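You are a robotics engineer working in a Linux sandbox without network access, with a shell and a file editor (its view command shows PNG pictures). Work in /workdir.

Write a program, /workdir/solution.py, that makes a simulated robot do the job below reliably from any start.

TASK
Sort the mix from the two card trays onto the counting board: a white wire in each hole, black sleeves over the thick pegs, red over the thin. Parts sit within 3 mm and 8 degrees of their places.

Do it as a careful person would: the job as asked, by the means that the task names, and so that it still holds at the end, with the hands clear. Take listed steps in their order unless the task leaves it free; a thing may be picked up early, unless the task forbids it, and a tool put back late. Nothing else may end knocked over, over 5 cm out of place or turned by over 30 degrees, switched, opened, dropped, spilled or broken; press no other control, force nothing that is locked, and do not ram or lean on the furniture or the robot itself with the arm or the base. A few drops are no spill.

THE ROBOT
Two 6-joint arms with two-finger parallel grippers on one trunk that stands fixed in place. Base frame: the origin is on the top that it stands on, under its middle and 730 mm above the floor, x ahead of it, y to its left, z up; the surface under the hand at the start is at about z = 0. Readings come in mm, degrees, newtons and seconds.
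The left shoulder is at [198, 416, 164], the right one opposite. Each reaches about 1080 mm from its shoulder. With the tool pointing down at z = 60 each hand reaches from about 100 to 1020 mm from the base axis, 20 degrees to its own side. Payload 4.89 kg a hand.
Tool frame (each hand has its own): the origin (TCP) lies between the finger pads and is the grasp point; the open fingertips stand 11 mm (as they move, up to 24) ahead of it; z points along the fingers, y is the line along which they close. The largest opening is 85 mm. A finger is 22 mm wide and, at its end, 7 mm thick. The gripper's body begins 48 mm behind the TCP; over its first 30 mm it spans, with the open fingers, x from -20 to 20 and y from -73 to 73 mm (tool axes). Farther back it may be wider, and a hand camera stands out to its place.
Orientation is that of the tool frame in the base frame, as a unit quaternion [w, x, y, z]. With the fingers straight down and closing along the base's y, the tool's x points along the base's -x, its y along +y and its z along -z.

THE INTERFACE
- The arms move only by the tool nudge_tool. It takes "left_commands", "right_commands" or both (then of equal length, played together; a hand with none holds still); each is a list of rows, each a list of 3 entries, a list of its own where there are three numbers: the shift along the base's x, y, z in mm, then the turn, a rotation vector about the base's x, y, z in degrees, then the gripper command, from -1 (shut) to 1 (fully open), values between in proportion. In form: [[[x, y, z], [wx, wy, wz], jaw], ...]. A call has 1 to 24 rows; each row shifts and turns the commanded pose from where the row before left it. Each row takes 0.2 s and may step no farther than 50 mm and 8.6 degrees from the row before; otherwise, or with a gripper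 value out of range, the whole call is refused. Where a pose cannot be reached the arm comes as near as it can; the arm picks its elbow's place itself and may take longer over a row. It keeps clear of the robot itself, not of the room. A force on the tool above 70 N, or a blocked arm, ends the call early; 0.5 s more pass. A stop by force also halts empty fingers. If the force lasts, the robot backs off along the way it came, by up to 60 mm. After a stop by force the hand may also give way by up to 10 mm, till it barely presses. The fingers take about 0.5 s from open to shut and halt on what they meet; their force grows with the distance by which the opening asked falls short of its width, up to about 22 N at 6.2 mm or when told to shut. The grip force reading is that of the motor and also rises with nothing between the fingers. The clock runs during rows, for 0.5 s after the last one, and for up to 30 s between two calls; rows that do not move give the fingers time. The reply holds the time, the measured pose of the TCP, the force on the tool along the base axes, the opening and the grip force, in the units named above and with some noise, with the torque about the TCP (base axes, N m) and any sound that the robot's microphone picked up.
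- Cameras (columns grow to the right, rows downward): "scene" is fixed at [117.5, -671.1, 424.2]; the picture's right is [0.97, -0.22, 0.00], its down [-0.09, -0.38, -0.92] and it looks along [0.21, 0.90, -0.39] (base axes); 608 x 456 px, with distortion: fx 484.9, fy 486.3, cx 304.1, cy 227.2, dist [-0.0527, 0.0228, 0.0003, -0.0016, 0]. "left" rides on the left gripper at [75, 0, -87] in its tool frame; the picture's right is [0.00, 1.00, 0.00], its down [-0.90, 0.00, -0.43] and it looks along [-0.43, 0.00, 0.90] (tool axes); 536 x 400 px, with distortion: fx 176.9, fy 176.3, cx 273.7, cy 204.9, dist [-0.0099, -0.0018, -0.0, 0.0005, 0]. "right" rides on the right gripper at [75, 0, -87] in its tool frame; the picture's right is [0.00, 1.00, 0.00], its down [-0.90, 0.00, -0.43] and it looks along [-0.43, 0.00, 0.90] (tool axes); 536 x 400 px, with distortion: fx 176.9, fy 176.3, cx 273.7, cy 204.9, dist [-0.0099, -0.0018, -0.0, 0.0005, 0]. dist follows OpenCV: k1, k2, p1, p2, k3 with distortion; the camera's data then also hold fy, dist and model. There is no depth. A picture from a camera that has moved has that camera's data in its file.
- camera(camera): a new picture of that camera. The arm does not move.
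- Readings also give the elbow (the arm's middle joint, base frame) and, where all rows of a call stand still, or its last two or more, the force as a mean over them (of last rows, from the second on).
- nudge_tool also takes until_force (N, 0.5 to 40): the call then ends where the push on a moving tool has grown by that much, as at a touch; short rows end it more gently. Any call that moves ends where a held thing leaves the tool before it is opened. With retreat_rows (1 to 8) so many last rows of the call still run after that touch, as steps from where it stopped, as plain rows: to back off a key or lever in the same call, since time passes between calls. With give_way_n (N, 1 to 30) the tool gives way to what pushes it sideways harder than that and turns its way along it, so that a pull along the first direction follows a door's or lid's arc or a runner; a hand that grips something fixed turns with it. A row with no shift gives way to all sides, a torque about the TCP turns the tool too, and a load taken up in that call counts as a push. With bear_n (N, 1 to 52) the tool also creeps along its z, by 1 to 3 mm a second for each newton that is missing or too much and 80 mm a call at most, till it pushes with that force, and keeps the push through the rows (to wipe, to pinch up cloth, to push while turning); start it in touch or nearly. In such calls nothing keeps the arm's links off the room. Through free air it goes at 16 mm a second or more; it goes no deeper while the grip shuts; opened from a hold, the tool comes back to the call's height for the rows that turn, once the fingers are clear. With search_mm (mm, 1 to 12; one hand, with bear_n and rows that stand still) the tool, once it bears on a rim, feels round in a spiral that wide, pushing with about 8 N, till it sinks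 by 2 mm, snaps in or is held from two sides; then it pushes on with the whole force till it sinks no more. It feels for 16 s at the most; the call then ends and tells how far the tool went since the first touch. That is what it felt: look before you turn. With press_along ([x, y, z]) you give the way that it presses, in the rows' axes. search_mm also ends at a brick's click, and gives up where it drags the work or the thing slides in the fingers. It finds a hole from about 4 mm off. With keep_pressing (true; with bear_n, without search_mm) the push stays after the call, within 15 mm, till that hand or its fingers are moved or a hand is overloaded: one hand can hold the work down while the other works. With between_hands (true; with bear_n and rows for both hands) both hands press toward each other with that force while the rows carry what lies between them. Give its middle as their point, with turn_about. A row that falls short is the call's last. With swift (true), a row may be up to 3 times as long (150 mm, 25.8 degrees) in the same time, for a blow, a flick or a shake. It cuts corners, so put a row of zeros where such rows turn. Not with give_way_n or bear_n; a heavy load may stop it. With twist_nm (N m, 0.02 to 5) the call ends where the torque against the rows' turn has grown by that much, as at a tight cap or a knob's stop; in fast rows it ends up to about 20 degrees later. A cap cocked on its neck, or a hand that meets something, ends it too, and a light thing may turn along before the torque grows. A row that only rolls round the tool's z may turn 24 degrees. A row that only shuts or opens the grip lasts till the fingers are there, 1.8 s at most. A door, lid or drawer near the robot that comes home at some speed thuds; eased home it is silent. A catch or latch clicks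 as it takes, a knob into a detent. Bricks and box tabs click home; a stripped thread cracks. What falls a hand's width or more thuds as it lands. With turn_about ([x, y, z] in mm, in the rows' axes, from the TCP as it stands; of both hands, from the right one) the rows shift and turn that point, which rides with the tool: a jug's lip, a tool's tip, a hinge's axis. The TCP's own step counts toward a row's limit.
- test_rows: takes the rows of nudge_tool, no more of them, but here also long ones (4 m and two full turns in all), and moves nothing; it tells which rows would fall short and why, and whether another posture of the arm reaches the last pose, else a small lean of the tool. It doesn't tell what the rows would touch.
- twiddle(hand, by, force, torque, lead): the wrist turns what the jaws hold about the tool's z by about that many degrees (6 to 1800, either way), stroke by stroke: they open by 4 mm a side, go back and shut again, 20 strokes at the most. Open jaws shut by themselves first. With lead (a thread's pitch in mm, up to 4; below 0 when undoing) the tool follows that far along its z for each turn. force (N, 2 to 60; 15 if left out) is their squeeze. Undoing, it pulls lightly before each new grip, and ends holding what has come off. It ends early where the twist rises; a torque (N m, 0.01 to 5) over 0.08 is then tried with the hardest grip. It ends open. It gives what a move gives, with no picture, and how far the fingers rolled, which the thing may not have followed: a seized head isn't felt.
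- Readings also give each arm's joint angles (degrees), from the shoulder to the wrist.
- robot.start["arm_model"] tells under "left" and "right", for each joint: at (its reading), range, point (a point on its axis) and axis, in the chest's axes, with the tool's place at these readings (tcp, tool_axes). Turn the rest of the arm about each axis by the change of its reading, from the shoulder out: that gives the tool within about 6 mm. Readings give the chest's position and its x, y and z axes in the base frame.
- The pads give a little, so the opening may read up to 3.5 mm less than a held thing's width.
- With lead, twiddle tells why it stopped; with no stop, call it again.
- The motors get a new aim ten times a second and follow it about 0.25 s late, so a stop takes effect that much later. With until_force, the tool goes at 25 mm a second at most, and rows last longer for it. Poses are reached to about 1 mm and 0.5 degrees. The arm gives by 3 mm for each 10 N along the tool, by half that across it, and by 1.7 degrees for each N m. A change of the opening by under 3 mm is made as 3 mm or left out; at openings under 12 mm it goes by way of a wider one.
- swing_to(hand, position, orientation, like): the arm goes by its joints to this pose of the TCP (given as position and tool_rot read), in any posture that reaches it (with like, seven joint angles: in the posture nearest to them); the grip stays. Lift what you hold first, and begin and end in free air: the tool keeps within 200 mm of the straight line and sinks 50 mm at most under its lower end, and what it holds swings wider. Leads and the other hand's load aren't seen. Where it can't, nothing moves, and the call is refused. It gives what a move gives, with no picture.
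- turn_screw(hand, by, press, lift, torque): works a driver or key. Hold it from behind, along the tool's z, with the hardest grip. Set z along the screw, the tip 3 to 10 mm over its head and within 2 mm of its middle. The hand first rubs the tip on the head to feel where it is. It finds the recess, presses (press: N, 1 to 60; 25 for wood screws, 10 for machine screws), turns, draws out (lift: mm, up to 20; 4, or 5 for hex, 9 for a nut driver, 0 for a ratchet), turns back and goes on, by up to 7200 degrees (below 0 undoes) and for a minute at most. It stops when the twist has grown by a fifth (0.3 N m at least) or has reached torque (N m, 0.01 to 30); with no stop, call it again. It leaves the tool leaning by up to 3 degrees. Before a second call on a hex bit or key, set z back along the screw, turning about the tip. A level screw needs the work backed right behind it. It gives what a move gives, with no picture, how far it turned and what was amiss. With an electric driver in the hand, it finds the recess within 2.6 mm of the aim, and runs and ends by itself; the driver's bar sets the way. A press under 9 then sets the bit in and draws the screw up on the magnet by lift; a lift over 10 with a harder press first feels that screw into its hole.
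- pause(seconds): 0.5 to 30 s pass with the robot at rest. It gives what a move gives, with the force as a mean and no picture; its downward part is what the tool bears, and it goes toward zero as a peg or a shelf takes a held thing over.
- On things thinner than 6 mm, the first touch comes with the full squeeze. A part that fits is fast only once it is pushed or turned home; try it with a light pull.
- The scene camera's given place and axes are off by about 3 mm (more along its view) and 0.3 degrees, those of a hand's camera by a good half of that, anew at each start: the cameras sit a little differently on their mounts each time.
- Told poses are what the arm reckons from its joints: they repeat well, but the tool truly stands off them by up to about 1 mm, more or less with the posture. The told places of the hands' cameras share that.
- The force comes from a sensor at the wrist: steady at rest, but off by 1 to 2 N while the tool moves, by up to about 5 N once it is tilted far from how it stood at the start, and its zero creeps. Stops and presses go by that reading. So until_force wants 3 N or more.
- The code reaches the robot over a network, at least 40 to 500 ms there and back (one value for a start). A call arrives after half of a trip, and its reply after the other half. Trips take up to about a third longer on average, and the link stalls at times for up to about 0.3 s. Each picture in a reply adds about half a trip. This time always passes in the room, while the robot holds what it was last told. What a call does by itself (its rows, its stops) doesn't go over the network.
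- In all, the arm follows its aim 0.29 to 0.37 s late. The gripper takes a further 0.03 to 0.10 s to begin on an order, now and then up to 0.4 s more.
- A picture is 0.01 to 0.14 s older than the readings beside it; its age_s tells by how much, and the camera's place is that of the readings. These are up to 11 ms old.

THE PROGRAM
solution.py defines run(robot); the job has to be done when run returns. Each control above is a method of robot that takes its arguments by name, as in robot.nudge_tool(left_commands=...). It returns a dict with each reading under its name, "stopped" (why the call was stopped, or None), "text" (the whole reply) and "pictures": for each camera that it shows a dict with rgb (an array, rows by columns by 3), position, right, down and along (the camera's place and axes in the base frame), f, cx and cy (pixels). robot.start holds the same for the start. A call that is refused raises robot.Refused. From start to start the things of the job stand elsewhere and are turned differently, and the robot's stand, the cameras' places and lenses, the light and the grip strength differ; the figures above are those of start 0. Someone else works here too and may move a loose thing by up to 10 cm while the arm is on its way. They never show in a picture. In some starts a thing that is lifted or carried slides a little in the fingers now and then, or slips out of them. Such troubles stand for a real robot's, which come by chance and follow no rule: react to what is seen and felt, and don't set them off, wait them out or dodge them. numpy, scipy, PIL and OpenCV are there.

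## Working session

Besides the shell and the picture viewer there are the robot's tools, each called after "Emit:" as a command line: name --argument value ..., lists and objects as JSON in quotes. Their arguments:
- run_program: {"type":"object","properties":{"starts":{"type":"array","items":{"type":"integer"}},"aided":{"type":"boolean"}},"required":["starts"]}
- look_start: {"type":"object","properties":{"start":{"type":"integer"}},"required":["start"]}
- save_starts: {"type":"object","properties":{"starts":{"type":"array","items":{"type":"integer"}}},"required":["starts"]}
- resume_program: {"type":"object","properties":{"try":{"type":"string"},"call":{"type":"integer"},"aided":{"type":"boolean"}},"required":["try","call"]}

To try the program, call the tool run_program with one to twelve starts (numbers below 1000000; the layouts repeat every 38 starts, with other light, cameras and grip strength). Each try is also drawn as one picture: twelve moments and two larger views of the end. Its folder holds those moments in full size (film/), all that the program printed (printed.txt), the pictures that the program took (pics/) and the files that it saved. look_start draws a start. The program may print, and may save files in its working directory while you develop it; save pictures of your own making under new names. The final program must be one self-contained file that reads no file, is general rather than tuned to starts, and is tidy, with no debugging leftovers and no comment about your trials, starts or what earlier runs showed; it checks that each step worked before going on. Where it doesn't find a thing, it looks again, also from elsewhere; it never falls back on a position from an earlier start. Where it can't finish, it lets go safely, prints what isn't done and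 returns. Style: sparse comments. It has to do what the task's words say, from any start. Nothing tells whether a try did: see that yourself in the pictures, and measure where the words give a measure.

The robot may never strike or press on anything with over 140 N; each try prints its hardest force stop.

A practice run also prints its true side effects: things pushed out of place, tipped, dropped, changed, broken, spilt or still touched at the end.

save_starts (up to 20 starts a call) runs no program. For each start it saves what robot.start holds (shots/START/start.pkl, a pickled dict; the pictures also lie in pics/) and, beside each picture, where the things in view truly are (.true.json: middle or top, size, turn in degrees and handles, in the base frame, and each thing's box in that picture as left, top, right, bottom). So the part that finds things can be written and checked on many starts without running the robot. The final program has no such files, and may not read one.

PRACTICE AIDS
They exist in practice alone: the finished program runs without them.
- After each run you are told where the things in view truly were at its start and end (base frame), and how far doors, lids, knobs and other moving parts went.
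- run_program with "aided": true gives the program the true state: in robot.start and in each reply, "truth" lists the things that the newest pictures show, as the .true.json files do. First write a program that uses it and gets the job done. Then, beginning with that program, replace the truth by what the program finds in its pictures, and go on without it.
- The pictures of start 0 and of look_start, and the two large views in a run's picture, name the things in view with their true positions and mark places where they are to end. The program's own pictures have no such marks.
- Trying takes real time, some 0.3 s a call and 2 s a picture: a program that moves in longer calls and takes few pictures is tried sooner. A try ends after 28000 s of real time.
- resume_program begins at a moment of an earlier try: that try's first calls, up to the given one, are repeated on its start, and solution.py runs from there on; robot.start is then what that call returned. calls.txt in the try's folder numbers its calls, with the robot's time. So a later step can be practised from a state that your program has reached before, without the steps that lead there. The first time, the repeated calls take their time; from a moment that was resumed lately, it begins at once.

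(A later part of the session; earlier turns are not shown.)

```bash
cd /workdir; cat src/d_room.py src/e_hand.py
```

```text
# ---------------------------------------------------------------- the room and ways through it

SAFE_HEIGHT, WALL = 290.0, 395.0
MAP_LOW, MAP_HIGH, MAP_STEP = np.array([-100.0, -700.0]), np.array([1000.0, 1100.0]), 10.0
TRUNK = np.array([(0, 0, z, 55) for z in (0, 25, 50)]
                 + [(x, y, 96, 20) for x in np.linspace(-105, 65, 9) for y in (-20, 0, 20)]
                 + [(-5 - 0.22 * z, 0, 100 + z, 22) for z in range(0, 300, 25)], float)
WORK_GAP, TRAVEL_GAP = 1.0, 12.0


def box(frame, low, high):
    return Pose(frame(np.add(low, high) / 2), frame.R), np.subtract(high, low) / 2


def part_box(part):
    across = unit(np.cross(part.axis, X if abs(part.axis[2]) > 0.7 else Z))
    axes = np.stack([part.axis, across, np.cross(part.axis, across)], 1)
    return Pose(part.centre, axes), np.array([part.kind.length / 2, part.kind.radius, part.kind.radius])


def box_distance(boxes, points):
    centres, axes, halves = (np.array(a) for a in zip(*[(f.p, f.R, half) for f, half in boxes]))
    local = (points @ np.hstack(axes)).reshape(points.shape[:-1] + (-1, 3)) - np.einsum("bi,bij->bj", centres, axes)
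    excess = abs(local) - halves
    return (np.linalg.norm(excess.clip(0), axis=-1) + excess.max(-1).clip(None, 0)).min(-1)


def sphere_gap(centres, radii, others, other_radii):
    return (np.linalg.norm(centres[:, :, None] - others[..., None, :, :], axis=-1)
            - radii[:, None] - other_radii).min((1, 2))


def arm_spheres(side, q, width):
    """Centres (per row of q) and radii of the spheres of an arm, followed by those of its hand."""
    places, axes, centres = forward(side, q)
    hand = hand_spheres(width)
    centres = np.concatenate([centres, hand[:, :3] @ axes.transpose(0, 2, 1) + places[:, None]], 1)
    return centres, np.r_[TUBE_RADII, hand[:, 3]]


@dataclass(eq=False)
class Slot:
    kind: Kind
    y: float
    filled: bool = False
    misses: int = 0

    def at(self, height):
        return np.array([self.kind.row, self.y, height])


class Room:
    """What is known of the bench."""

    def __init__(self):
        self.board, self.card, self.clutter = None, None, None
        self.trays, self.loose = [], []
        self.slots = [Slot(kind, 42.0 * (i - (kind.count - 1) / 2)) for kind in KINDS for i in range(kind.count)]

    def seated(self, slot):
        return Part(slot.kind, self.board(slot.at(BOARD_TOP + slot.kind.length / 2)), -Z)

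    def tray_at(self, point, margin=0.0):
        return next((t for t in self.trays if np.all(abs(t.local(point)[:2]) < TRAY_HALF + margin)), None)

    def ground(self, point):
        x, y, _ = self.board.local(point)
        if abs(x) < BOARD_HALF[0] and abs(y) < BOARD_HALF[1]:
            return STRIP_TOP if x > STRIP_FRONT else BOARD_TOP
        return TRAY_FLOOR if self.tray_at(point) else 0.0

    def rest_height(self, part):
        """The height of a lying part's axis."""
        tray = self.tray_at(part.centre)
        if tray:
            ends = tray.local([part.tip, 2 * part.centre - part.tip])
            if ends[:, 0].min() < 3 - RAIL_OFFSET and ends[:, 0].max() > RAIL_OFFSET - 3:
                return RAIL_TOP + part.kind.radius
        return self.ground(part.centre) + part.kind.radius

    def hides(self, sight):
        """Whether a line of sight passes the card or a part that stands on the board."""
        boxes = self.card_boxes() + [part_box(self.seated(slot)) for slot in self.slots if slot.filled]
        return bool(boxes) and box_distance(boxes, sight).min() < 2

    def card_boxes(self):
        if not self.card:
            return []
        foot, half = self.card
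        face = foot @ Pose(0 * Z, turn(CARD_LEAN * Y))
        return [box(face, [-5, -half, 0], [40, half, CARD_HEIGHT / np.cos(np.radians(CARD_LEAN))]),
                box(foot, [90, -half, 0], [CARD_DEPTH, half, 0.75 * CARD_HEIGHT])]

    def boxes(self, skip=None):
        if self.clutter is None:
            return [box(flat(0, 0, 0), [280, -900, 0], [1200, 1200, SAFE_HEIGHT])]
        x, y = BOARD_HALF
        boxes = [box(self.board, [-x, -y, 0], [x, y, BOARD_TOP]),
                 box(self.board, [STRIP_FRONT, -y, 0], [x, y, STRIP_TOP]),
                 box(self.board, [WALL, -2000, 0], [WALL + 500, 2000, 2000])]
        for slot in self.slots:
            if slot.filled and slot is not skip:
                boxes.append(part_box(self.seated(slot)))
            elif slot.kind is not WIRE and slot is not skip:
                r = slot.kind.radius / 2 * (X + Y)
                boxes.append(box(self.board, slot.at(0) - r, slot.at(slot.kind.mouth) + r))
        x, y = TRAY_HALF + 2
        for tray in self.trays:
            boxes.append(box(tray, [-x, -y, 0], [x, y, TRAY_FLOOR]))
            for s in (-1, 1):
                boxes += [(Pose(tray([s * (x - 3), 0, 0]), tray.R), [3, y, TRAY_RIM + 1]),
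                          (Pose(tray([0, s * (y - 3), 0]), tray.R), [x, 3, TRAY_RIM + 1]),
                          (Pose(tray([s * RAIL_OFFSET, 0, 0]), tray.R), [*RAIL_HALF, RAIL_TOP])]
        return boxes + self.card_boxes() + [part_box(part) for part in self.loose if part is not skip]

    def map_clutter(self, views):
        """Take all that isn't bare bench or a known thing for something tall."""
        grid = level_grid(MAP_LOW, MAP_HIGH, 0, MAP_STEP)
        self.clutter = np.full(grid.shape[:2], 1e3)
        unknown = never_bare(views, grid) & (box_distance(self.boxes(), grid) > 35)
        unknown = ndimage.binary_opening(unknown, np.ones((4, 4)))
        if unknown.any():
            self.clutter = (ndimage.distance_transform_edt(~unknown) - 1) * MAP_STEP

    def distance(self, points, skip=None):
        gap = np.minimum(box_distance(self.boxes(skip), points), points[..., 2])
        if self.clutter is not None:
            cells = np.moveaxis((points[..., :2] - MAP_LOW) / MAP_STEP, -1, 0)
            beside = ndimage.map_coordinates(self.clutter, cells, order=1, mode="nearest")
            gap = np.minimum(gap, np.maximum(beside, points[..., 2] - SAFE_HEIGHT))
        return gap

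    def clearance(self, hand, q, width, skip=None, load=None):
        """For each row of joint angles: the least gap to the room, and to spare from the robot itself."""
        centres, radii = arm_spheres(hand.side, q, width)
        tube = np.r_[TUBE, np.full(len(radii) - len(TUBE), 8)]
        padded = radii + np.where(radii > 30, 10, np.where(radii > 10, 3, 0))
        moving = tube > 1
        gap = (self.distance(centres[:, moving], skip) - padded[moving]).min(1)
        if load is not None:
            places, axes, _ = forward(hand.side, q)
            points = load.centre + np.outer(np.linspace(-0.5, 0.5, 7), load.axis * load.kind.length)
            points = points @ axes.transpose(0, 2, 1) + places[:, None]
            gap = np.minimum(gap, self.distance(points, skip).min(1) - load.kind.radius)
        coarse = radii > 3
        far, grip = coarse & (tube > 5), coarse & (tube == 8)
        body = np.r_[TRUNK, hand.other.spheres()]
        own = [sphere_gap(centres[:, far], radii[far], centres[:, tube < 3], radii[tube < 3]) - 36,
               sphere_gap(centres[:, grip], radii[grip], centres[:, tube == 4], radii[tube == 4]) - 30,
               sphere_gap(centres[:, coarse], radii[coarse], body[:, :3], body[:, 3]) - 30]
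        return gap, np.min(own, axis=0)

    def gap_along(self, hand, poses, width, skip=None):
        """The least gap over these tool poses (far below 0 if out of reach), and how strained the arm is there."""
        q = []
        for pose in poses:
            q.append(inverse(hand.side, pose))
            if not in_range(q[-1]):
                return -1e3, 0.0
        q = np.array(q)
        gap, spare = self.clearance(hand, q, width, skip)
        slack = np.degrees(np.minimum(q - JOINT_RANGE[0], JOINT_RANGE[1] - q).min(0))
        strain = 0.1 * max(0, 15 - spare.min()) + 0.15 * (np.array([10, 10, 10, 10, 25, 15]) - slack).clip(0).sum()
        return (gap.min() if spare.min() > 0 else -1e3), strain

    def route(self, hand, start, goal, width, load=None):
        """Joint angles of a clear way between two tool poses, or None."""
        first, last = inverse(hand.side, start), inverse(hand.side, goal)
        if first is None or not in_range(last):
            return None
        gap, spare = self.clearance(hand, np.array([first, last]), width, load=load)
        if gap[1] < 0 or spare[1] < -1:
            return None
        for vias in detours(hand, start, goal):
            if all(map(in_range, vias)):
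                path = joint_path(hand.side, [first, *vias, last])
                travelled = np.r_[0, np.cumsum(np.linalg.norm(np.diff(forward(hand.side, path)[0], axis=0), axis=1))]
                needed = np.minimum(gap[0] + 0.15 * travelled, gap[1] + 0.15 * (travelled[-1] - travelled)) - 1
                gaps, spares = self.clearance(hand, path, width, load=load)
                if np.all(gaps > np.minimum(needed, TRAVEL_GAP)) and spares.min() > min(spare.min(), 0) - 3:
                    return path
        return None


def detours(hand, start, goal):
    """Lists of via points to try, the plainest first."""
    def over(pose, height):
        return inverse(hand.side, pose.moved(height * Z))

    def aside(pose, height):
        return over(pose.moved(80 * unit((pose.p - SHOULDER * MIRROR[hand.side]) * [1, 1, 0])), height)

    yield []
    for height in (30, 70, 130, 200):
        yield [over(start, height), over(goal, height)]
    first, last = over(start, 50), over(goal, 50)
    if first is not None and last is not None:
        rng = np.random.default_rng(0)
        for i in range(40):
            middle = (first + last) / 2 + rng.normal(size=6) * (0.1 + 0.01 * i) * [0.6, 0.5, 0.6, 1, 1, 2]
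            yield [first, middle, last]
    home = inverse(hand.side, hand.home)
    for height in (60, 150):
        yield [over(start, height), home, over(goal, height)]
        yield [over(start, 40), aside(start, height), home, aside(goal, height), over(goal, 40)]


def joint_path(side, corners):
    """Joint angles through the corners, in steps that one row can take."""
    path = [corners[0]]
    for a, b in zip(corners, corners[1:]):
        places, axes, _ = forward(side, np.linspace(a, b, 21))
        shift = np.linalg.norm(np.diff(places, axis=0), axis=1).max()
        angle = np.linalg.norm(turn_between(axes[:-1], axes[1:]), axis=1).max()
        path += list(np.linspace(a, b, 2 + int(20 * max(shift / 36, angle / 8)))[1:])


# ---------------------------------------------------------------- moving a hand

HOMES = {"left": (345, 540, 420), "right": (290, -250, 420)}


class Setback(Exception):
    """A step didn't work; the job looks again and goes on."""


class Slip(Setback):
    """What was held has left the fingers, or moved far in them."""


class Hand:
    def __init__(self, robot, reading, room, side):
        self.robot, self.reading, self.room, self.side = robot, reading, room, side
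        self.other = None
        self.home = Pose(np.array(HOMES[side], float), leaning(0, 0))
        self.asked = 85.0
        self.load = None
        self.balance = 1.0
        picture = robot.start["pictures"][side]
        axes = Rotation.from_matrix(np.array([picture[k] for k in ("right", "down", "along")]).T).as_matrix()
        self.mount = self.pose.inverse() @ Pose(np.array(picture["position"], float), axes)

    @property
    def pose(self):
        rotation = Rotation.from_quat(np.roll(self.reading[self.side + "_tool_rot"], -1))
        return Pose(np.array(self.reading[self.side + "_position"], float), rotation.as_matrix())

    @property
    def width(self):
        return self.reading[self.side + "_gripper_width"]

    @property
    def force(self):
        return np.array(self.reading[self.side + "_force"], float)

    def spheres(self):
        joints = np.radians(np.delete(self.reading[self.side + "_joint angles"], 2))
        q = inverse(self.side, self.pose)
        centres, radii = arm_spheres(self.side, joints if q is None else q, self.width)
        return np.c_[centres[0], radii][radii > 3]

    def rows(self, poses, rest=0):
        jaw = float(np.clip(self.asked / 42.5 - 1, -1, 1))
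        steps = [[(b.p - a.p).tolist(), turn_between(a.R, b.R).tolist(), jaw]
                 for a, b in zip([self.pose, *poses], poses)]
        return steps + [[[0, 0, 0], [0, 0, 0], jaw]] * rest

    def play(self, poses, rest=0, guard=None):
        """Go through the poses. With a guard (N), stop at a touch and tell whether there was one."""
        rows = self.rows(poses, rest)
        options = {"until_force": guard} if guard else {}
        for i in range(0, len(rows), 24):
            self.reading.update(self.robot.nudge_tool(**{self.side + "_commands": rows[i:i + 24]}, **options))
            stopped = self.reading["stopped"]
            if stopped and "left the tool" in stopped:
                raise Slip(f"something slipped in the {self.side} hand")
            if stopped and guard and "force" in stopped:
                return True
            if stopped:
                raise Setback(f"{self.side} hand {stopped}")
        if poses and (np.linalg.norm(self.pose.p - poses[-1].p) > 5
                      or np.linalg.norm(turn_between(self.pose.R, poses[-1].R)) > 3):
            raise Setback(f"the {self.side} hand fell short")
        return False

    def grip(self, width):
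        self.asked = width
        self.play([], rest=3)

    def shift(self, way, step=25, **options):
        return self.play(line(self.pose, self.pose.moved(way), step), **options)

    def trim(self, point, aim):
        """Bring a point of the tool over the aim. The arm takes whole millimetres and half degrees."""
        for _ in range(3):
            pose = self.pose
            miss = (aim - pose(point)) * [1, 1, 0]
            if np.linalg.norm(miss) < 0.3:
                break
            shift = np.round(0.85 * miss)
            tilt = np.degrees(np.cross(Z, miss - shift) / (pose.R @ point)[2])
            self.play([pose.nudged(np.r_[shift, np.round(2 * tilt).clip(-1, 1) / 2])], rest=1)

    def reaches(self, poses):
        answer = self.robot.test_rows(**{self.side + "_commands": self.rows(poses)})
        return "fall short" not in answer["text"]

    def travel(self, goal, rest=2):
        path = self.room.route(self, self.pose, goal, max(self.width, self.asked), self.load)
        if path is None:
            raise Setback(f"no clear way for the {self.side} hand")
        places, axes, _ = forward(self.side, path[1:])
        self.play([Pose(p, R) for p, R in zip(places[:-1], axes[:-1])] + [goal], rest)

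    def snap(self):
        picture = self.robot.camera(camera=self.side)["pictures"][self.side]
        body = np.r_[TRUNK, self.other.spheres(), self.spheres()[:len(TUBE)][TUBE < 5]]
        return picture, self.pose, self.width, body

    def develop(self, picture, pose, width, body):
        view = View(picture, pose @ self.mount, width, self.balance)
        view.hide(body)
        return view

    def look(self):
        return self.develop(*self.snap())

    def adjust_camera(self, snaps):
        """Find the camera's true place and its colour cast from pictures taken with open fingers."""
        mount, share = calibrate([View(picture, self.mount, width) for picture, _, width, _ in snaps], snaps[0][2])
        if share > 0.6:
            self.mount = mount
        self.balance = self.balance * white_balance([self.develop(*snap) for snap in snaps])
        return share > 0.6


def line(start, end, step):
    """Poses from start (left out) to end."""
    rotation = turn_between(start.R, end.R)
    count = int(max(np.linalg.norm(end.p - start.p) / step, np.linalg.norm(rotation) / 6) + 0.999) or 1
    return [start.nudged(np.r_[end.p - start.p, rotation] * (i + 1) / count) for i in range(count)]
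```

```bash
cd /workdir; cat src/f_job.py src/z_debug.py
```

```text
# ---------------------------------------------------------------- the job

STATIONS = {"left": (360, 450, 540), "right": (230, 140, 50, -40, -130)}
HOVER, FLOOR_GAP, ABOVE_MOUTH = 32.0, 0.7, 14.0
HOPS = [r * heading(a) for r, step in ((2, 60), (4, 45)) for a in range(0, 360, step)]


@dataclass
class Grasp:
    hand: Hand
    part: Part
    sign: int
    lean: float
    twist: float
    hold: float


class Job:
    def __init__(self, robot):
        self.room = Room()
        reading = dict(robot.start)
        self.hands = [Hand(robot, reading, self.room, side) for side in SIDES]
        self.hands[0].other, self.hands[1].other = self.hands[::-1]

    # -- looking

    def survey(self):
        room, views, pairs = self.room, [], []
        for hand in self.hands:
            hand.shift(max(0.0, 400 - hand.pose.p[2]) * Z, step=45)
        for hand in self.hands:
            snaps = []
            for y in STATIONS[hand.side]:
                hand.travel(Pose(np.array([345.0, y, 400.0]), hand.home.R))
                snaps.append(hand.snap())
            if not hand.adjust_camera(snaps):
                raise Setback("the fingertips weren't found in the pictures")
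            own = [hand.develop(*snap) for snap in snaps]
            views += own
            pairs += zip(own, own[1:])
        guess = match_tints(views, board_tints, np.arange(-100, 100, 4), 1)[0]
        room.board, share = fit_board(views, guess, [6, 6, 0.01, 0.01, 0.01, 3], (4, 2.5, 1.5))
        if share < 0.3:
            raise Setback("the board wasn't found")
        room.trays = [fit_tray(views, t)[0] for t in match_tints(views, tray_tints, np.arange(-90, 90, 4), 2)]
        room.card = find_card(np.vstack([tall_points(*pair) for pair in pairs]), azimuth_of(room.board.R[:, 0]))
        room.map_clutter(views)
        for hand in self.hands:
            hand.grip(WIRE.opening)

    def nearer_hand(self, point):
        return min(self.hands, key=lambda hand: np.linalg.norm(point - SHOULDER * MIRROR[hand.side]))

    def make_way(self, hand):
        other = hand.other
        if np.linalg.norm(other.pose.p - other.home.p) > 20:
            other.travel(other.home, rest=0)

    def look_down(self, point, heights=(260, 310, 220)):
        """A picture of this point from straight above."""
        near = self.nearer_hand(point)
        for hand in (near, near.other):
            self.make_way(hand)
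            for height in heights:
                for azimuth in (0, 40, -40, 80, -80, 130, -130):
                    pose = Pose(point * [1, 1, 0] + height * Z + 55 * heading(azimuth), leaning(azimuth, 0))
                    if self.room.gap_along(hand, [pose], 20)[0] > TRAVEL_GAP:
                        hand.travel(pose)
                        return hand.look()
        return None

    def scan(self, point):
        """Look at the bench round a point and note the trays and loose parts there."""
        room = self.room
        view = self.look_down(point)
        if view is None:
            return
        for guess in match_tints([view], tray_tints, np.arange(-90, 90, 4), 2):
            tray, share = fit_tray([view], guess)
            nearest = int(np.argmin([np.linalg.norm(t.p - tray.p) for t in room.trays]))
            if share > 0.4 and np.linalg.norm(room.trays[nearest].p - tray.p) < 160:
                room.trays[nearest] = tray
        low, high = point[:2] - 170, point[:2] + 170
        found = [part for kind in KINDS for part in self.parts_in(view, kind, low, high)]
        room.loose = found + [
            old for old in room.loose
            if not (np.all(abs(old.centre - point)[:2] < 160) and view.sees(old.centre[None])[0])
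            and all(np.linalg.norm(old.centre - new.centre) > 10 for new in found)]

    def parts_in(self, view, kind, low, high):
        room, parts = self.room, []
        usual = (RAIL_TOP if kind is WIRE else TRAY_FLOOR) + kind.radius
        for _, centre, axis in spot_parts(view, kind, low, high, usual):
            r, _, b = view.look(centre[None])[0][0]
            if kind is BLACK and b < 0.75 * r:
                continue
            part = Part(kind, centre, axis)
            height = room.rest_height(part)
            part.centre = view.pose.p + (centre - view.pose.p) * (height - view.pose.p[2]) / (usual - view.pose.p[2])
            sight = np.linspace(part.centre, view.pose.p, 60)
            if room.hides(sight):
                continue
            part, _, explained = fit_lying(view, part, (1.2, 0.8))
            if explained > 0.55 and all(np.linalg.norm(part.centre - p.centre) > 8 for p in parts):
                parts.append(part)
        return parts

    # -- planning

    def grasp_pose(self, grasp):
        part, kind = grasp.part, grasp.part.kind
        axis = part.axis * grasp.sign
        corner = part.centre + axis * (grasp.hold - kind.length / 2)
        corner[2] = max(self.room.ground(part.centre) + FLOOR_GAP, part.centre[2] - kind.radius - 2.6)
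        R = leaning(azimuth_of(axis) + grasp.twist, grasp.lean)
        return Pose(corner - R @ PAD_CORNER, R)

    def grasp_gap(self, grasp):
        pose = self.grasp_pose(grasp)
        lowest = max(0.0, self.room.ground(grasp.part.centre) + 4 - pose(PAD_CORNER)[2])
        poses = [pose.moved(z * Z) for z in (lowest, 9, 18, HOVER)]
        return self.room.gap_along(grasp.hand, poses, grasp.part.kind.opening, skip=grasp.part)

    def grasps(self, part):
        """Ways to take a part, the best first."""
        rated = []
        for hand, sign, lean in product(self.hands, (1, -1), (34, 39, 28, 22)):
            for twist in (0, 8, -8, 15, -15):
                for rank, hold in enumerate(part.kind.holds):
                    grasp = Grasp(hand, part, sign, lean, twist, hold)
                    gap, strain = self.grasp_gap(grasp)
                    if gap > 0:
                        rated.append((0.2 * abs(lean - 34) + 0.2 * abs(twist) + 0.4 * rank + 2 * max(0, 3.5 - gap)
                                      + strain + 8 * (hand is not self.nearer_hand(part.centre)), grasp))
                    if gap > 3.5 or gap < -100:
                        break
                if gap > 3.5:
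                    break
        return [grasp for _, grasp in sorted(rated, key=lambda pair: pair[0])]

    def place_pose(self, board, slot, load, azimuth, height):
        """The tool pose that holds the load upright with its lower end this high over the slot."""
        lean = np.degrees(np.arctan2(load.axis[2], -load.axis[0]))
        R = leaning(azimuth_of(board.R[:, 0]) + azimuth + 180, lean - 90)
        return Pose(board(slot.at(height)) - R @ load.tip, R)

    def release_height(self, slot, load):
        """How low the load's end can go before it or the fingertips are nearly down."""
        pads = np.array([[-11, 0, 24], [-11, 0, -13], [11, 0, 24]])
        overhang = ((pads - load.tip) @ load.axis).max()
        return max(slot.kind.mouth - slot.kind.depth, (STRIP_TOP if slot.kind is WIRE else BOARD_TOP) + 3 + overhang)

    def retreat(self, pose):
        back = -unit(pose.R[:, 2] * [1, 1, 0])
        return [pose.moved(a * back + b * Z) for a, b in ((6, 4), (18, 12), (33, 21), (48, 30))]

    def placing(self, hand, load):
        """The slot for a load and the direction from which the hand comes to it, or None."""
        room, kind = self.room, load.kind
        slots = [slot for slot in room.slots if slot.kind is kind and not slot.filled]
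        slots = slots[::-1] if hand.side == "left" else slots
        share = max(1, sum(p.kind is kind and self.nearer_hand(p.centre) is hand for p in room.loose)
                    + (hand.load is not None))
        # Each hand fills its share of a row from the middle outward, so that it needn't reach over parts.
        for slot in sorted(slots[:share][::-1] + slots[share:], key=lambda slot: slot.misses):
            rated = []
            heights = np.linspace(kind.mouth + ABOVE_MOUTH + 15, self.release_height(slot, load), 3)
            for azimuth in range(-130, 131, 5):
                poses = [self.place_pose(room.board, slot, load, azimuth, h) for h in heights]
                gap, strain = room.gap_along(hand, poses + self.retreat(poses[-1]), kind.opening, skip=slot)
                if gap > WORK_GAP:
                    rated.append((abs(azimuth) / 60 + max(0, 5 - gap) + strain, azimuth))
            if rated:
                return slot, min(rated)[1]
        return None

    def load_of(self, grasp, pose):
        """The part in tool axes once the fingers have shut on it at this pose."""
        centre, axis = pose.local(grasp.part.centre), grasp.sign * grasp.part.axis @ pose.R
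        offset = grasp.part.kind.length / 2 - grasp.hold
        aligned = unit(axis * [1, 0, 1])
        return Part(grasp.part.kind, (centre + offset * (aligned - axis)) * [1, 0, 1], aligned)

    def choose(self, kind):
        room = self.room
        parts = [part for part in room.loose if part.kind is kind]
        busy = max(self.hands, key=lambda hand: np.linalg.norm(hand.pose.p - hand.home.p))
        for part in sorted(parts, key=lambda p: (p.misses, self.nearer_hand(p.centre) is not busy)):
            self.make_way(self.nearer_hand(part.centre))
            for grasp in self.grasps(part)[:8]:
                hand, pose = grasp.hand, self.grasp_pose(grasp)
                if (self.placing(hand, self.load_of(grasp, pose))
                        and room.route(hand, hand.pose, pose.moved(HOVER * Z), kind.opening) is not None):
                    return grasp
        return None

    # -- picking and placing

    def pick(self, grasp):
        room, hand, part, kind = self.room, grasp.hand, grasp.part, grasp.part.kind
        self.make_way(hand)
        hand.asked = kind.opening
        hand.travel(self.grasp_pose(grasp).moved(HOVER * Z))
        seen, _, explained = fit_lying(hand.look(), part)
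        if explained < 0.5 or np.linalg.norm(seen.centre - part.centre) > 7:
            raise Setback(f"the {kind.name} isn't where it was")
        part.centre, part.axis = seen.centre, seen.axis
        pose = self.grasp_pose(grasp)
        if self.grasp_gap(grasp)[0] < -1 or not hand.reaches(line(hand.pose, pose, 8)):
            raise Setback(f"no room to take the {kind.name}")
        hand.play([pose.moved((HOVER - 6) * Z)])
        floor = room.ground(part.centre)
        if hand.play(line(hand.pose, pose.moved(3 * Z), 4), guard=4):
            raise Setback("the fingers met something")
        error = 0.0
        if pose(PAD_CORNER)[2] < floor + 1:
            if not hand.play(line(hand.pose, pose.moved(-4 * Z), 0.6), guard=3):
                raise Setback("the fingers felt no floor")
            error = hand.pose(PAD_CORNER)[2] - floor
            if abs(error) > 2.5:
                raise Setback("the fingers met something")
            hand.shift(FLOOR_GAP * Z)
        elif hand.play(line(hand.pose, pose, 1), guard=4):
            raise Setback("the fingers met something")
        hand.grip(kind.squeeze)
        load = self.load_of(grasp, hand.pose.moved(-error * Z))
        if not self.holds(hand, kind):
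            raise Setback(f"the fingers missed the {kind.name}")
        hand.load = load
        room.loose.remove(part)
        hand.play([hand.pose.moved(z * Z) for z in (2, 6, 14, 24, HOVER + 8)], rest=2)
        return hand.look()

    def holds(self, hand, kind):
        return max(kind.squeeze + 0.3, 2 * kind.radius - 2.5, 1.4) < hand.width < 2 * kind.radius + 1.2

    def insert(self, hand, mouth, goal):
        """Lower the load into a hole or over a peg, following the way in which their chamfers push it."""
        tip, aim, hops = hand.load.tip, mouth, iter(HOPS)

        def depth():
            return mouth[2] - hand.pose(tip)[2]

        for _ in range(14):
            hand.trim(tip, aim)
            hand.play([], rest=3)
            unloaded = hand.force
            if not hand.shift((depth() - 5) * Z, step=0.6, guard=6) and not hand.shift((depth() - goal) * Z, step=1.2, guard=6):
                return
            while True:
                hand.shift(-Z, rest=3)
                push = hand.force - unloaded
                if push[2] > 3.5 or depth() > goal - 0.5:
                    break
            if depth() > 0.6 * goal:
                return
            if np.linalg.norm(push[:2]) > 0.7:
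                aim = hand.pose(tip) + 0.8 * unit(push * [1, 1, 0])
            else:
                aim = mouth + next(hops)
            hand.shift((depth() + 3) * Z)
        raise Setback(f"the {hand.load.kind.name} didn't go in")

    def place(self, hand, first_view):
        room, load, kind = self.room, hand.load, hand.load.kind
        placing = self.placing(hand, load)
        if placing is None:
            raise Setback(f"no way to a place for the {kind.name}")
        slot, azimuth = placing
        hand.travel(self.place_pose(room.board, slot, load, azimuth, kind.mouth + ABOVE_MOUTH + 15), rest=0)
        hand.play(line(hand.pose, self.place_pose(room.board, slot, load, azimuth, kind.mouth + ABOVE_MOUTH), 5), 2)
        view = hand.look()
        board, share = fit_board([view], room.board, [2, 2, 2, 0.3, 0.3, 0.3], (4, 2, 1.5))
        if share < 0.4:
            raise Setback("the board isn't where it was")

        def at(height):
            return self.place_pose(board, slot, load, azimuth, height)

        hand.play(line(hand.pose, at(kind.mouth + 4), 5), rest=1)
        with suppress(Slip):
            self.insert(hand, board(slot.at(kind.mouth)), kind.mouth - self.release_height(slot, load))
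        hand.grip(kind.opening)
        hand.load = None
        hand.play(self.retreat(hand.pose), rest=2)
        hand.look()
        slot.filled = True

    def recover(self, hand):
        hand.look()
        hand.shift(25 * Z)
        hand.look()
        if hand.load is not None and self.holds(hand, hand.load.kind):
            raise RuntimeError("recover with load")
        hand.load = None
        self.scan(hand.pose.p)

    def work(self):
        room = self.room
        self.survey()
        for tray in list(room.trays):
            self.scan(tray.p)
        for kind in KINDS:
            for _ in range(12):
                if all(slot.filled for slot in room.slots if slot.kind is kind):
                    break
                grasp = self.choose(kind)
                if grasp is None:
                    print("no grasp", kind.name)
                    break
                try:
                    self.place(grasp.hand, self.pick(grasp))
                except Setback as setback:
                    print(setback)
                    grasp.part.misses += 1
                    self.recover(grasp.hand)


def run(robot):
    job = Job(robot)
    job.work()
    for hand in job.hands:
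        hand.travel(hand.home)


# ======== debug hooks (not in the final program)
import pickle as _pk, sys as _sys, time as _time, traceback as _tb
np.set_printoptions(precision=2, suppress=True, linewidth=220)
_LOG = []
_run = run


class _Spy:
    def __init__(s, robot):
        s.r = robot; s.start = robot.start; s.Refused = robot.Refused; s.truth = None
        _LOG.append(('start', None, robot.start, None))

    def __getattr__(s, name):
        def call(**kw):
            out = getattr(s.r, name)(**kw)
            f = _sys._getframe(1); st = []
            while f is not None:
                if isinstance(f.f_locals.get('self'), Job): st.append((f.f_code.co_name, f.f_lineno))
                f = f.f_back
            _LOG.append((name, kw, out, st))
            if out.get('truth') is not None: s.truth = out['truth']
            return out
        return call


def _note(*a):
    with open('notes.txt', 'a') as f: _print(f'[{len(_LOG) - 1} {_JOB[0].hands[0].reading["t"]:.0f}s]', *a, file=f)


import builtins as _b
_print = _b.print
def print(*a):
    _print(len(_LOG) - 1, *a); _note('>>>', *a)


_JOB = []
_VIEWS = []
_init = Job.__init__
def _init2(self, robot):
    _init(self, robot); _JOB[:] = [self]
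Job.__init__ = _init2
_look = Hand.look
def _look2(self):
    v = _look(self); f = _sys._getframe(1)
    keep = {k: x for k, x in f.f_locals.items() if k in ('azimuth', 'lean')}
    for k in ('slot', 'part', 'load'):
        x = f.f_locals.get(k)
        if isinstance(x, Part): keep[k] = (x.kind.name, x.centre.copy(), x.axis.copy())
        if isinstance(x, Slot): keep[k] = (x.kind.name, x.y)
    b = self.room.board
    _VIEWS.append(dict(call=len(_LOG) - 1, side=self.side, fn=f.f_code.co_name, line=f.f_lineno, tool=(self.pose.p, self.pose.R), mount=(self.mount.p, self.mount.R),
                       balance=self.balance, width=self.width, board=(b.p, b.R), held=self.load is not None, **keep))
    return v
Hand.look = _look2


def _truth(near):
    T = _JOB[0].hands[0].robot.truth
    if not T: return None
    t = min(T, key=lambda t: np.linalg.norm(np.array(t['centre']) - near))
    return np.array(t['centre'], float), t['tilt']


def _traced(name, report):
    fn = getattr(Job, name); code = fn.__code__
    def wrapped(self, *a, **k):
        box = {}
        def prof(frame, event, arg):
            if event == 'call' and frame.f_code is code and 'f' not in box: box['f'] = frame; _sys.setprofile(None)
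        _sys.setprofile(prof)
        try: return fn(self, *a, **k)
        finally:
            _sys.setprofile(None)
            try: report(dict(box['f'].f_locals))
            except Exception as e: _note(name, 'report failed', repr(e))
    setattr(Job, name, wrapped)


def _r(l, *keys):
    return ' '.join(f'{k}={np.round(l[k], 2) if not isinstance(l[k], (bool, str, type(None))) else l[k]}' for k in keys if k in l)


def _pick(l):
    g = l['grasp']; h = g.hand; o = ''
    if h.load is not None and _truth(h.pose.p):
        c, tilt = _truth(h.pose(h.load.centre)); o = f'truth-est(tool) {h.pose.local(c) - h.load.centre} tilt {tilt}'
    _note('PICK', h.side[0], g.part.kind.name[:5], g.part.centre.round(), f'az {azimuth_of(g.part.axis * g.sign):.0f} lean {g.lean} hold {g.hold} w {h.width}', _r(l, 'explained', 'error'), o)


def _place(l):
    o = ''
    if 'slot' in l:
        s = l['slot']; c = l['self'].room.seated(s).centre; o = f'y {s.y} '
        if 'board' in l: o += f"board {l['board'](s.at(30)) - l['self'].room.board(s.at(30))} "
        if 'view' in l:
            m = [m for m in _VIEWS if m['fn'] == 'place' and m['held']][-1]; T = _LOG[m['call']][2].get('truth'); P = Pose(*m['tool']); ld = l['load']
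            if T:
                t = min(T, key=lambda t: np.linalg.norm(np.array(t['centre']) - P(ld.centre)))
                o += f"hover truth-est(tool) {P.local(t['centre']) - ld.centre} tilt {t['tilt']} "
        if _truth(c): o += f'truth {_truth(c)[0]} tilt {_truth(c)[1]}'
    _note('  PLACE', _r(l, 'azimuth', 'share'), o)


def _insert(l):
    _note('    ins', l['_'], _r(l, 'push'), f"depth {l['depth']():.1f}/{l['goal']:.1f}", 'end', (l['hand'].pose(l['tip']) - l['mouth'])[:2])


def _scan(l):
    room = l['self'].room
    _note('SCAN', l['point'].round(), [sum(p.kind is k for p in room.loose) for k in KINDS], [(t.p[:2].round().tolist(), round(azimuth_of(t.R[:, 0]))) for t in room.trays])


def _survey(l):
    room = l['self'].room
    _note('SURVEY', room.board.p, round(azimuth_of(room.board.R[:, 0]), 1), _r(l, 'share'), room.card and (room.card[0].p, round(azimuth_of(room.card[0].R[:, 0])), room.card[1]), [h.mount.p for h in l['self'].hands])


for _n, _f in (('pick', _pick), ('place', _place), ('scan', _scan), ('insert', _insert), ('survey', _survey)): _traced(_n, _f)


def run(robot):
    t0 = _time.time()
    try: _run(_Spy(robot))
    except Exception: print(_tb.format_exc())
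    finally:
        print('real', round(_time.time() - t0), 'cpu', round(_time.process_time()))
        _pk.dump((_LOG, _VIEWS), open('log.pkl', 'wb'))
```

View /workdir/start0/pics/000_scene.png

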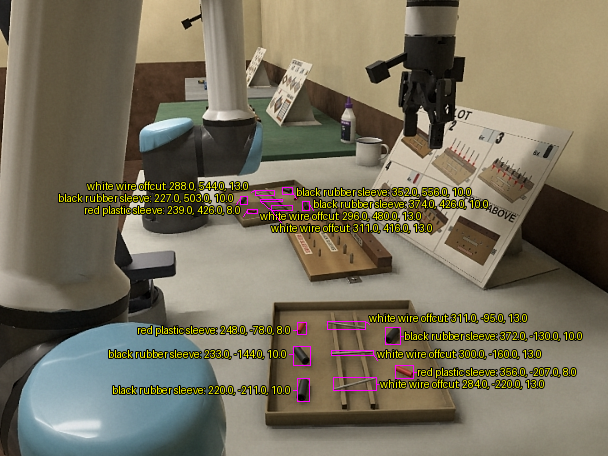

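```bash
cd /workdir; ls runs | tail -12; cat dev/views.py dev/calls.py dev/lib.py; cat runs/017_start0/notes.txt
```

```text
009_start9
010_start0
011_start0
012_start0
013_start0
014_start0
015_start0
016_start0
017_start0
017_start1
017_start2
017_start3
from lib import *
def views(run):
    L,V=pickle.load(open(f'/workdir/runs/{run}/log.pkl','rb'));out=[]
    for m in V:
        pic=L[m['call']][2]['pictures'][m['side']];T=Pose(*m['tool'])
        v=View(pic,T@Pose(*m['mount']),m['width'],m['balance']);v.meta=m;v.tool=T;v.truth=L[m['call']][2].get('truth');out.append(v)
    return L,out
KIND={k.name:k for k in KINDS}
def crop(v,centre,half,k,marks=()):
    c=np.round(centre).astype(int);im=np.clip(v.rgb,0,255).astype(np.uint8)
    im=cv2.getRectSubPix(im,(2*half[0]+1,2*half[1]+1),(float(c[0]),float(c[1])));im=cv2.resize(im,None,fx=k,fy=k,interpolation=cv2.INTER_CUBIC)
    for pts,col in marks:
        for p in np.atleast_2d(pts): cv2.circle(im,tuple(np.round((p-c+half+.5)*k-.5).astype(int).tolist()),1,col,-1)
    cv2.putText(im,str(v.meta['call']),(3,14),0,.5,(0,255,255),1)
    return im
from lib import *
L,V=pickle.load(open(sys.argv[1]+'/log.pkl','rb'))
prev={}
for i,(n,kw,o,st) in enumerate(L):
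    if n in('nudge_tool','start','pause'):
        if kw and n=='nudge_tool' and int(sys.argv[2])<=i<=int(sys.argv[3]):
            h='left' if 'left_commands' in kw else 'right';r=kw[h+'_commands'];a,b=tool(prev,h),tool(o,h)
            print(i,st[0][0][:5],st[0][1],h[0],len(r),'cmd',np.sum([x[0] for x in r],0),'moved',b.p-a.p,'rot',np.sum([x[1] for x in r],0),turn_between(a.R,b.R),'p',b.p,'F',o[h+'_force'],'w',o[h+'_gripper_width'],f"{o['t']-prev['t']:.1f}s",(o['stopped'] or '')[:60])
        prev=o
import sys,pickle,time,glob
src=''.join(open(f).read() for f in sorted(glob.glob('/workdir/src/[a-y]_*.py')))
exec(compile(src,'/workdir/dev/_all.py','exec'));open('/workdir/dev/_all.py','w').write(src)
from util import save,grid as montage,load
np.set_printoptions(precision=2,suppress=True,linewidth=200)
def tool(d,h): return Pose(np.array(d[h+'_position'],float),Rotation.from_quat(np.roll(d[h+'_tool_rot'],-1)).as_matrix())
NOM=Pose(np.array([75,0,-87.2]),np.array([[0,1,0],[-.9026,0,-.4305],[-.4305,0,.9026]]).T)
STARTS=(0,1,2,3,4,5,6,7,8,9,10,35)
def dataset(s):
    L=pickle.load(open(f'/workdir/runs/009_start{s}/log.pkl','rb'));V=[None]*len(L)
    for h in SIDES:
        I=[i for i,d in enumerate(L) if d['cam']==h]
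        m,share=calibrate([View(L[i]['pictures'][h],NOM,85) for i in I],85.3)
        assert share>.85,share
        g=white_balance([View(L[i]['pictures'][h],tool(L[i],h)@m,85) for i in I[:2]])
        for i in I: V[i]=View(L[i]['pictures'][h],tool(L[i],h)@m,85,g)
    T={tuple(t['centre']):t for d in L for t in d['truth']}
    return V,list(T.values())
[20 37s] SURVEY [373.95 200.2    0.  ] 0.2 share=0.71 (array([543.69, 165.82,   0.  ]), 11, np.float64(212.5)) [array([ 75.42,  -0.2 , -85.72]), array([ 76.87,  -0.96, -89.61])]
[23 41s] SCAN [ 300. -156.    0.] [3, 3, 2] [([300.0, -156.0], -12), ([298.0, 478.0], 10)]
[26 48s] SCAN [298. 478.   0.] [6, 6, 4] [([300.0, -156.0], -12), ([298.0, 478.0], 9)]
[36 69s] PICK l white [286. 543.  13.] az -157 lean 34 hold 23 w 2.4 explained=0.84 error=0.0 truth-est(tool) [ 2.29  0.38 -1.33] tilt 90
[46 98s]     ins 0  depth 13.8/13.0 end [-0.4 -0. ]
[49 102s]   PLACE azimuth=20 share=0.86 y 21.0 board [ 0.74 -0.46  0.11] hover truth-est(tool) [ 1.95  0.36 -1.56] tilt 0 truth [437. 221.  43.] tilt 0
[60 128s] PICK l white [308. 415.  13.] az -164 lean 34 hold 23 w 2.7 explained=0.83 error=0.0 truth-est(tool) [ 1.39  0.09 -1.9 ] tilt 88
[69 150s]     ins 0  depth 13.7/13.0 end [0.05 0.13]
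[72 154s]   PLACE azimuth=-95 share=0.78 y 63.0 board [-0.05 -0.89  0.73] hover truth-est(tool) [ 1.03 -0.56 -2.  ] tilt 2 truth [437. 264.  43.] tilt 4
[81 170s] PICK l white [294. 480.  13.] az 178 lean 34 hold 23 w 2.4 explained=0.82 error=0.0 truth-est(tool) [ 1.32  0.21 -2.  ] tilt 90
[88 189s]     ins 0  depth 14.0/13.0 end [0.47 0.02]
[91 193s]   PLACE azimuth=-85 share=0.78 y 105.0 board [ 0.24 -1.16  0.14] hover truth-est(tool) [ 1.26  0.29 -1.63] tilt 0 truth [437. 305.  43.] tilt 0
[95 205s] PICK r white [ 284. -220.   13.] az -173 lean 34 hold 23 w 11.1 explained=0.71 
[95 205s] >>> the white wire isn't where it was
[101 216s] SCAN [ 294. -220.   92.] [3, 6, 4] [([300.0, -156.0], -12), ([298.0, 478.0], 9)]
[111 236s] PICK r white [ 280. -220.   13.] az -173 lean 34 hold 23 w 2.4 explained=0.65 error=0.0 truth-est(tool) [ 2.8  -0.1  -2.42] tilt 89
[119 256s]     ins 0  depth 14.3/13.0 end [0.11 0.26]
[122 260s]   PLACE azimuth=5 share=0.89 y -21.0 board [ 0.01 -0.53 -0.11] hover truth-est(tool) [ 2.74 -0.24 -2.48] tilt 1 truth [437. 179.  43.] tilt 0
[131 277s] PICK r white [310. -94.  13.] az 152 lean 34 hold 23 w 2.4 explained=0.85 error=0.0 truth-est(tool) [ 2.14  0.41 -1.57] tilt 90
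[141 300s]     ins 0  depth 12.9/13.0 end [ 0.72 -0.34]
[144 304s]   PLACE azimuth=0 share=0.75 y -63.0 board [-0.01 -0.38 -0.26] hover truth-est(tool) [ 1.99  0.04 -1.17] tilt 0 truth [437. 137.  43.] tilt 0
[153 322s] PICK r white [ 298. -160.   13.] az 171 lean 34 hold 23 w 2.4 explained=0.86 error=0.0 truth-est(tool) [ 1.46  0.67 -0.62] tilt 90
[162 348s]     ins 0  depth 12.7/13.0 end [-0.18 -0.31]
[165 352s]   PLACE azimuth=70 share=0.69 y -105.0 board [-0.48  0.1  -1.62] hover truth-est(tool) [ 1.24  0.69 -1.13] tilt 0 truth [436.  95.  43.] tilt 4
[175 371s] PICK r black [ 373. -130.   10.] az -140 lean 34 hold 8 w 9.7 explained=0.73 error=0.06 truth-est(tool) [-1.86 -0.15  2.19] tilt 90
[182 390s]     ins 0  depth 8.9/9.0 end [ 0.01 -0.46]
[185 394s]   PLACE azimuth=75 share=0.76 y -21.0 board [-0.02  0.49  0.27] hover truth-est(tool) [-1.48 -0.24  1.33] tilt 1 truth [383. 179.  29.] tilt 0
[195 413s] PICK r black [ 221. -210.   10.] az -114 lean 34 hold 8 w 10.5 explained=0.71 error=-0.04 truth-est(tool) [-1.79 -0.58  1.46] tilt 90
[205 436s]     ins 0  depth 8.7/9.0 end [-0.19 -0.33]
[208 440s]   PLACE azimuth=75 share=0.73 y -63.0 board [-0.28  0.53  0.42] hover truth-est(tool) [-2.69 -0.52  1.11] tilt 0 truth [383. 137.  29.] tilt 0
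[218 460s] PICK r black [ 233. -143.   10.] az -77 lean 34 hold 8 w 10.0 explained=0.8 error=0.04 truth-est(tool) [-2.78 -0.    1.13] tilt 90
[225 478s]     ins 0  depth 9.8/9.0 end [-0.25 -0.25]
[228 482s]   PLACE azimuth=70 share=0.73 y -105.0 board [ 0.18 -0.17  0.06] hover truth-est(tool) [-2.74 -0.52  1.12] tilt 179 truth [383.  95.  29.] tilt 180
[240 508s] PICK l black [374. 427.  10.] az -96 lean 34 hold 8 w 9.7 explained=0.84 error=0.23 truth-est(tool) [-1.38  0.12  0.9 ] tilt 89
[256 542s]     ins 1 push=[-1.   1.   3.8] depth 9.5/9.0 end [-0.58  0.47]
[259 547s]   PLACE azimuth=30 share=0.87 y 21.0 board [ 0.57 -0.67 -0.08] hover truth-est(tool) [-1.77 -0.07  1.97] tilt 1 truth [383. 221.  29.] tilt 0
[270 576s] PICK l black [354. 554.  10.] az 120 lean 34 hold 8 w 9.7 explained=0.78 error=0.25 truth-est(tool) [-2.37  0.11  2.57] tilt 89
[293 621s]     ins 1 push=[-1.3 -0.1  1.3] depth 9.7/9.0 end [1.28 0.43]
[296 625s]   PLACE azimuth=-80 share=0.85 y 63.0 board [ 0.05 -1.58  0.25] hover truth-est(tool) [-2.8  -0.32  2.46] tilt 1 truth [383. 263.  29.] tilt 0
[306 644s] PICK l black [228. 504.  10.] az -112 lean 22 hold 8 w 10.0 explained=0.82 error=0.03 truth-est(tool) [-1.83  0.19 -1.88] tilt 95
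[314 664s]     ins 0  depth 8.6/9.0 end [0.27 0.63]
[317 668s]   PLACE azimuth=-80 share=0.9 y 105.0 board [-0.02 -1.33 -0.05] hover truth-est(tool) [-1.7  -0.29 -1.13] tilt 5 truth [383. 305.  29.] tilt 0
[327 687s] PICK l red s [237. 428.   8.] az 135 lean 34 hold 5 w 7.6 explained=0.87 error=0.22 truth-est(tool) [ 0.77  0.04 -0.97] tilt 90
[335 713s]     ins 0  depth 9.1/9.0 end [-0.24  0.16]
[338 717s]   PLACE azimuth=30 share=0.92 y 21.0 board [ 0.74 -0.14  0.32] hover truth-est(tool) [ 0.88  0.31 -0.11] tilt 1 truth [333. 221.  26.] tilt 0
[349 738s] PICK l red s [362. 493.   8.] az -121 lean 34 hold 5 w 7.6 explained=0.88 error=0.05 truth-est(tool) [0.72 0.75 0.35] tilt 90
[358 760s]     ins 0  depth 9.3/9.0 end [-0.15 -0.06]
[361 764s]   PLACE azimuth=-90 share=0.96 y 63.0 board [ 0.18 -1.03 -0.01] hover truth-est(tool) [ 0.71 -0.29 -0.3 ] tilt 0 truth [333. 263.  26.] tilt 0
[372 787s] PICK r red s [248. -79.   8.] az -122 lean 34 hold 5 w 7.6 explained=0.87 error=0.16 truth-est(tool) [ 0.81  0.35 -0.41] tilt 89
[379 804s]     ins 0  depth 8.6/9.0 end [0.03 0.09]
[382 808s]   PLACE azimuth=80 share=0.84 y -21.0 board [ 0.42 -0.11  0.55] hover truth-est(tool) [ 0.41 -0.58 -0.67] tilt 1 truth [333. 179.  26.] tilt 0
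[392 828s] PICK r red s [ 358. -207.    8.] az -52 lean 34 hold 5 w 7.6 explained=0.92 error=0.35 truth-est(tool) [ 0.37 -0.85  0.03] tilt 91
[400 847s]     ins 0  depth 9.5/9.0 end [ 0.25 -0.31]
[403 851s]   PLACE azimuth=80 share=0.81 y -63.0 board [ 0.46 -0.13  0.77] hover truth-est(tool) [ 0.18 -0.29 -0.62] tilt 179 truth [333. 137.  26.] tilt 180
[406 860s] >>> real 360 cpu 46
```

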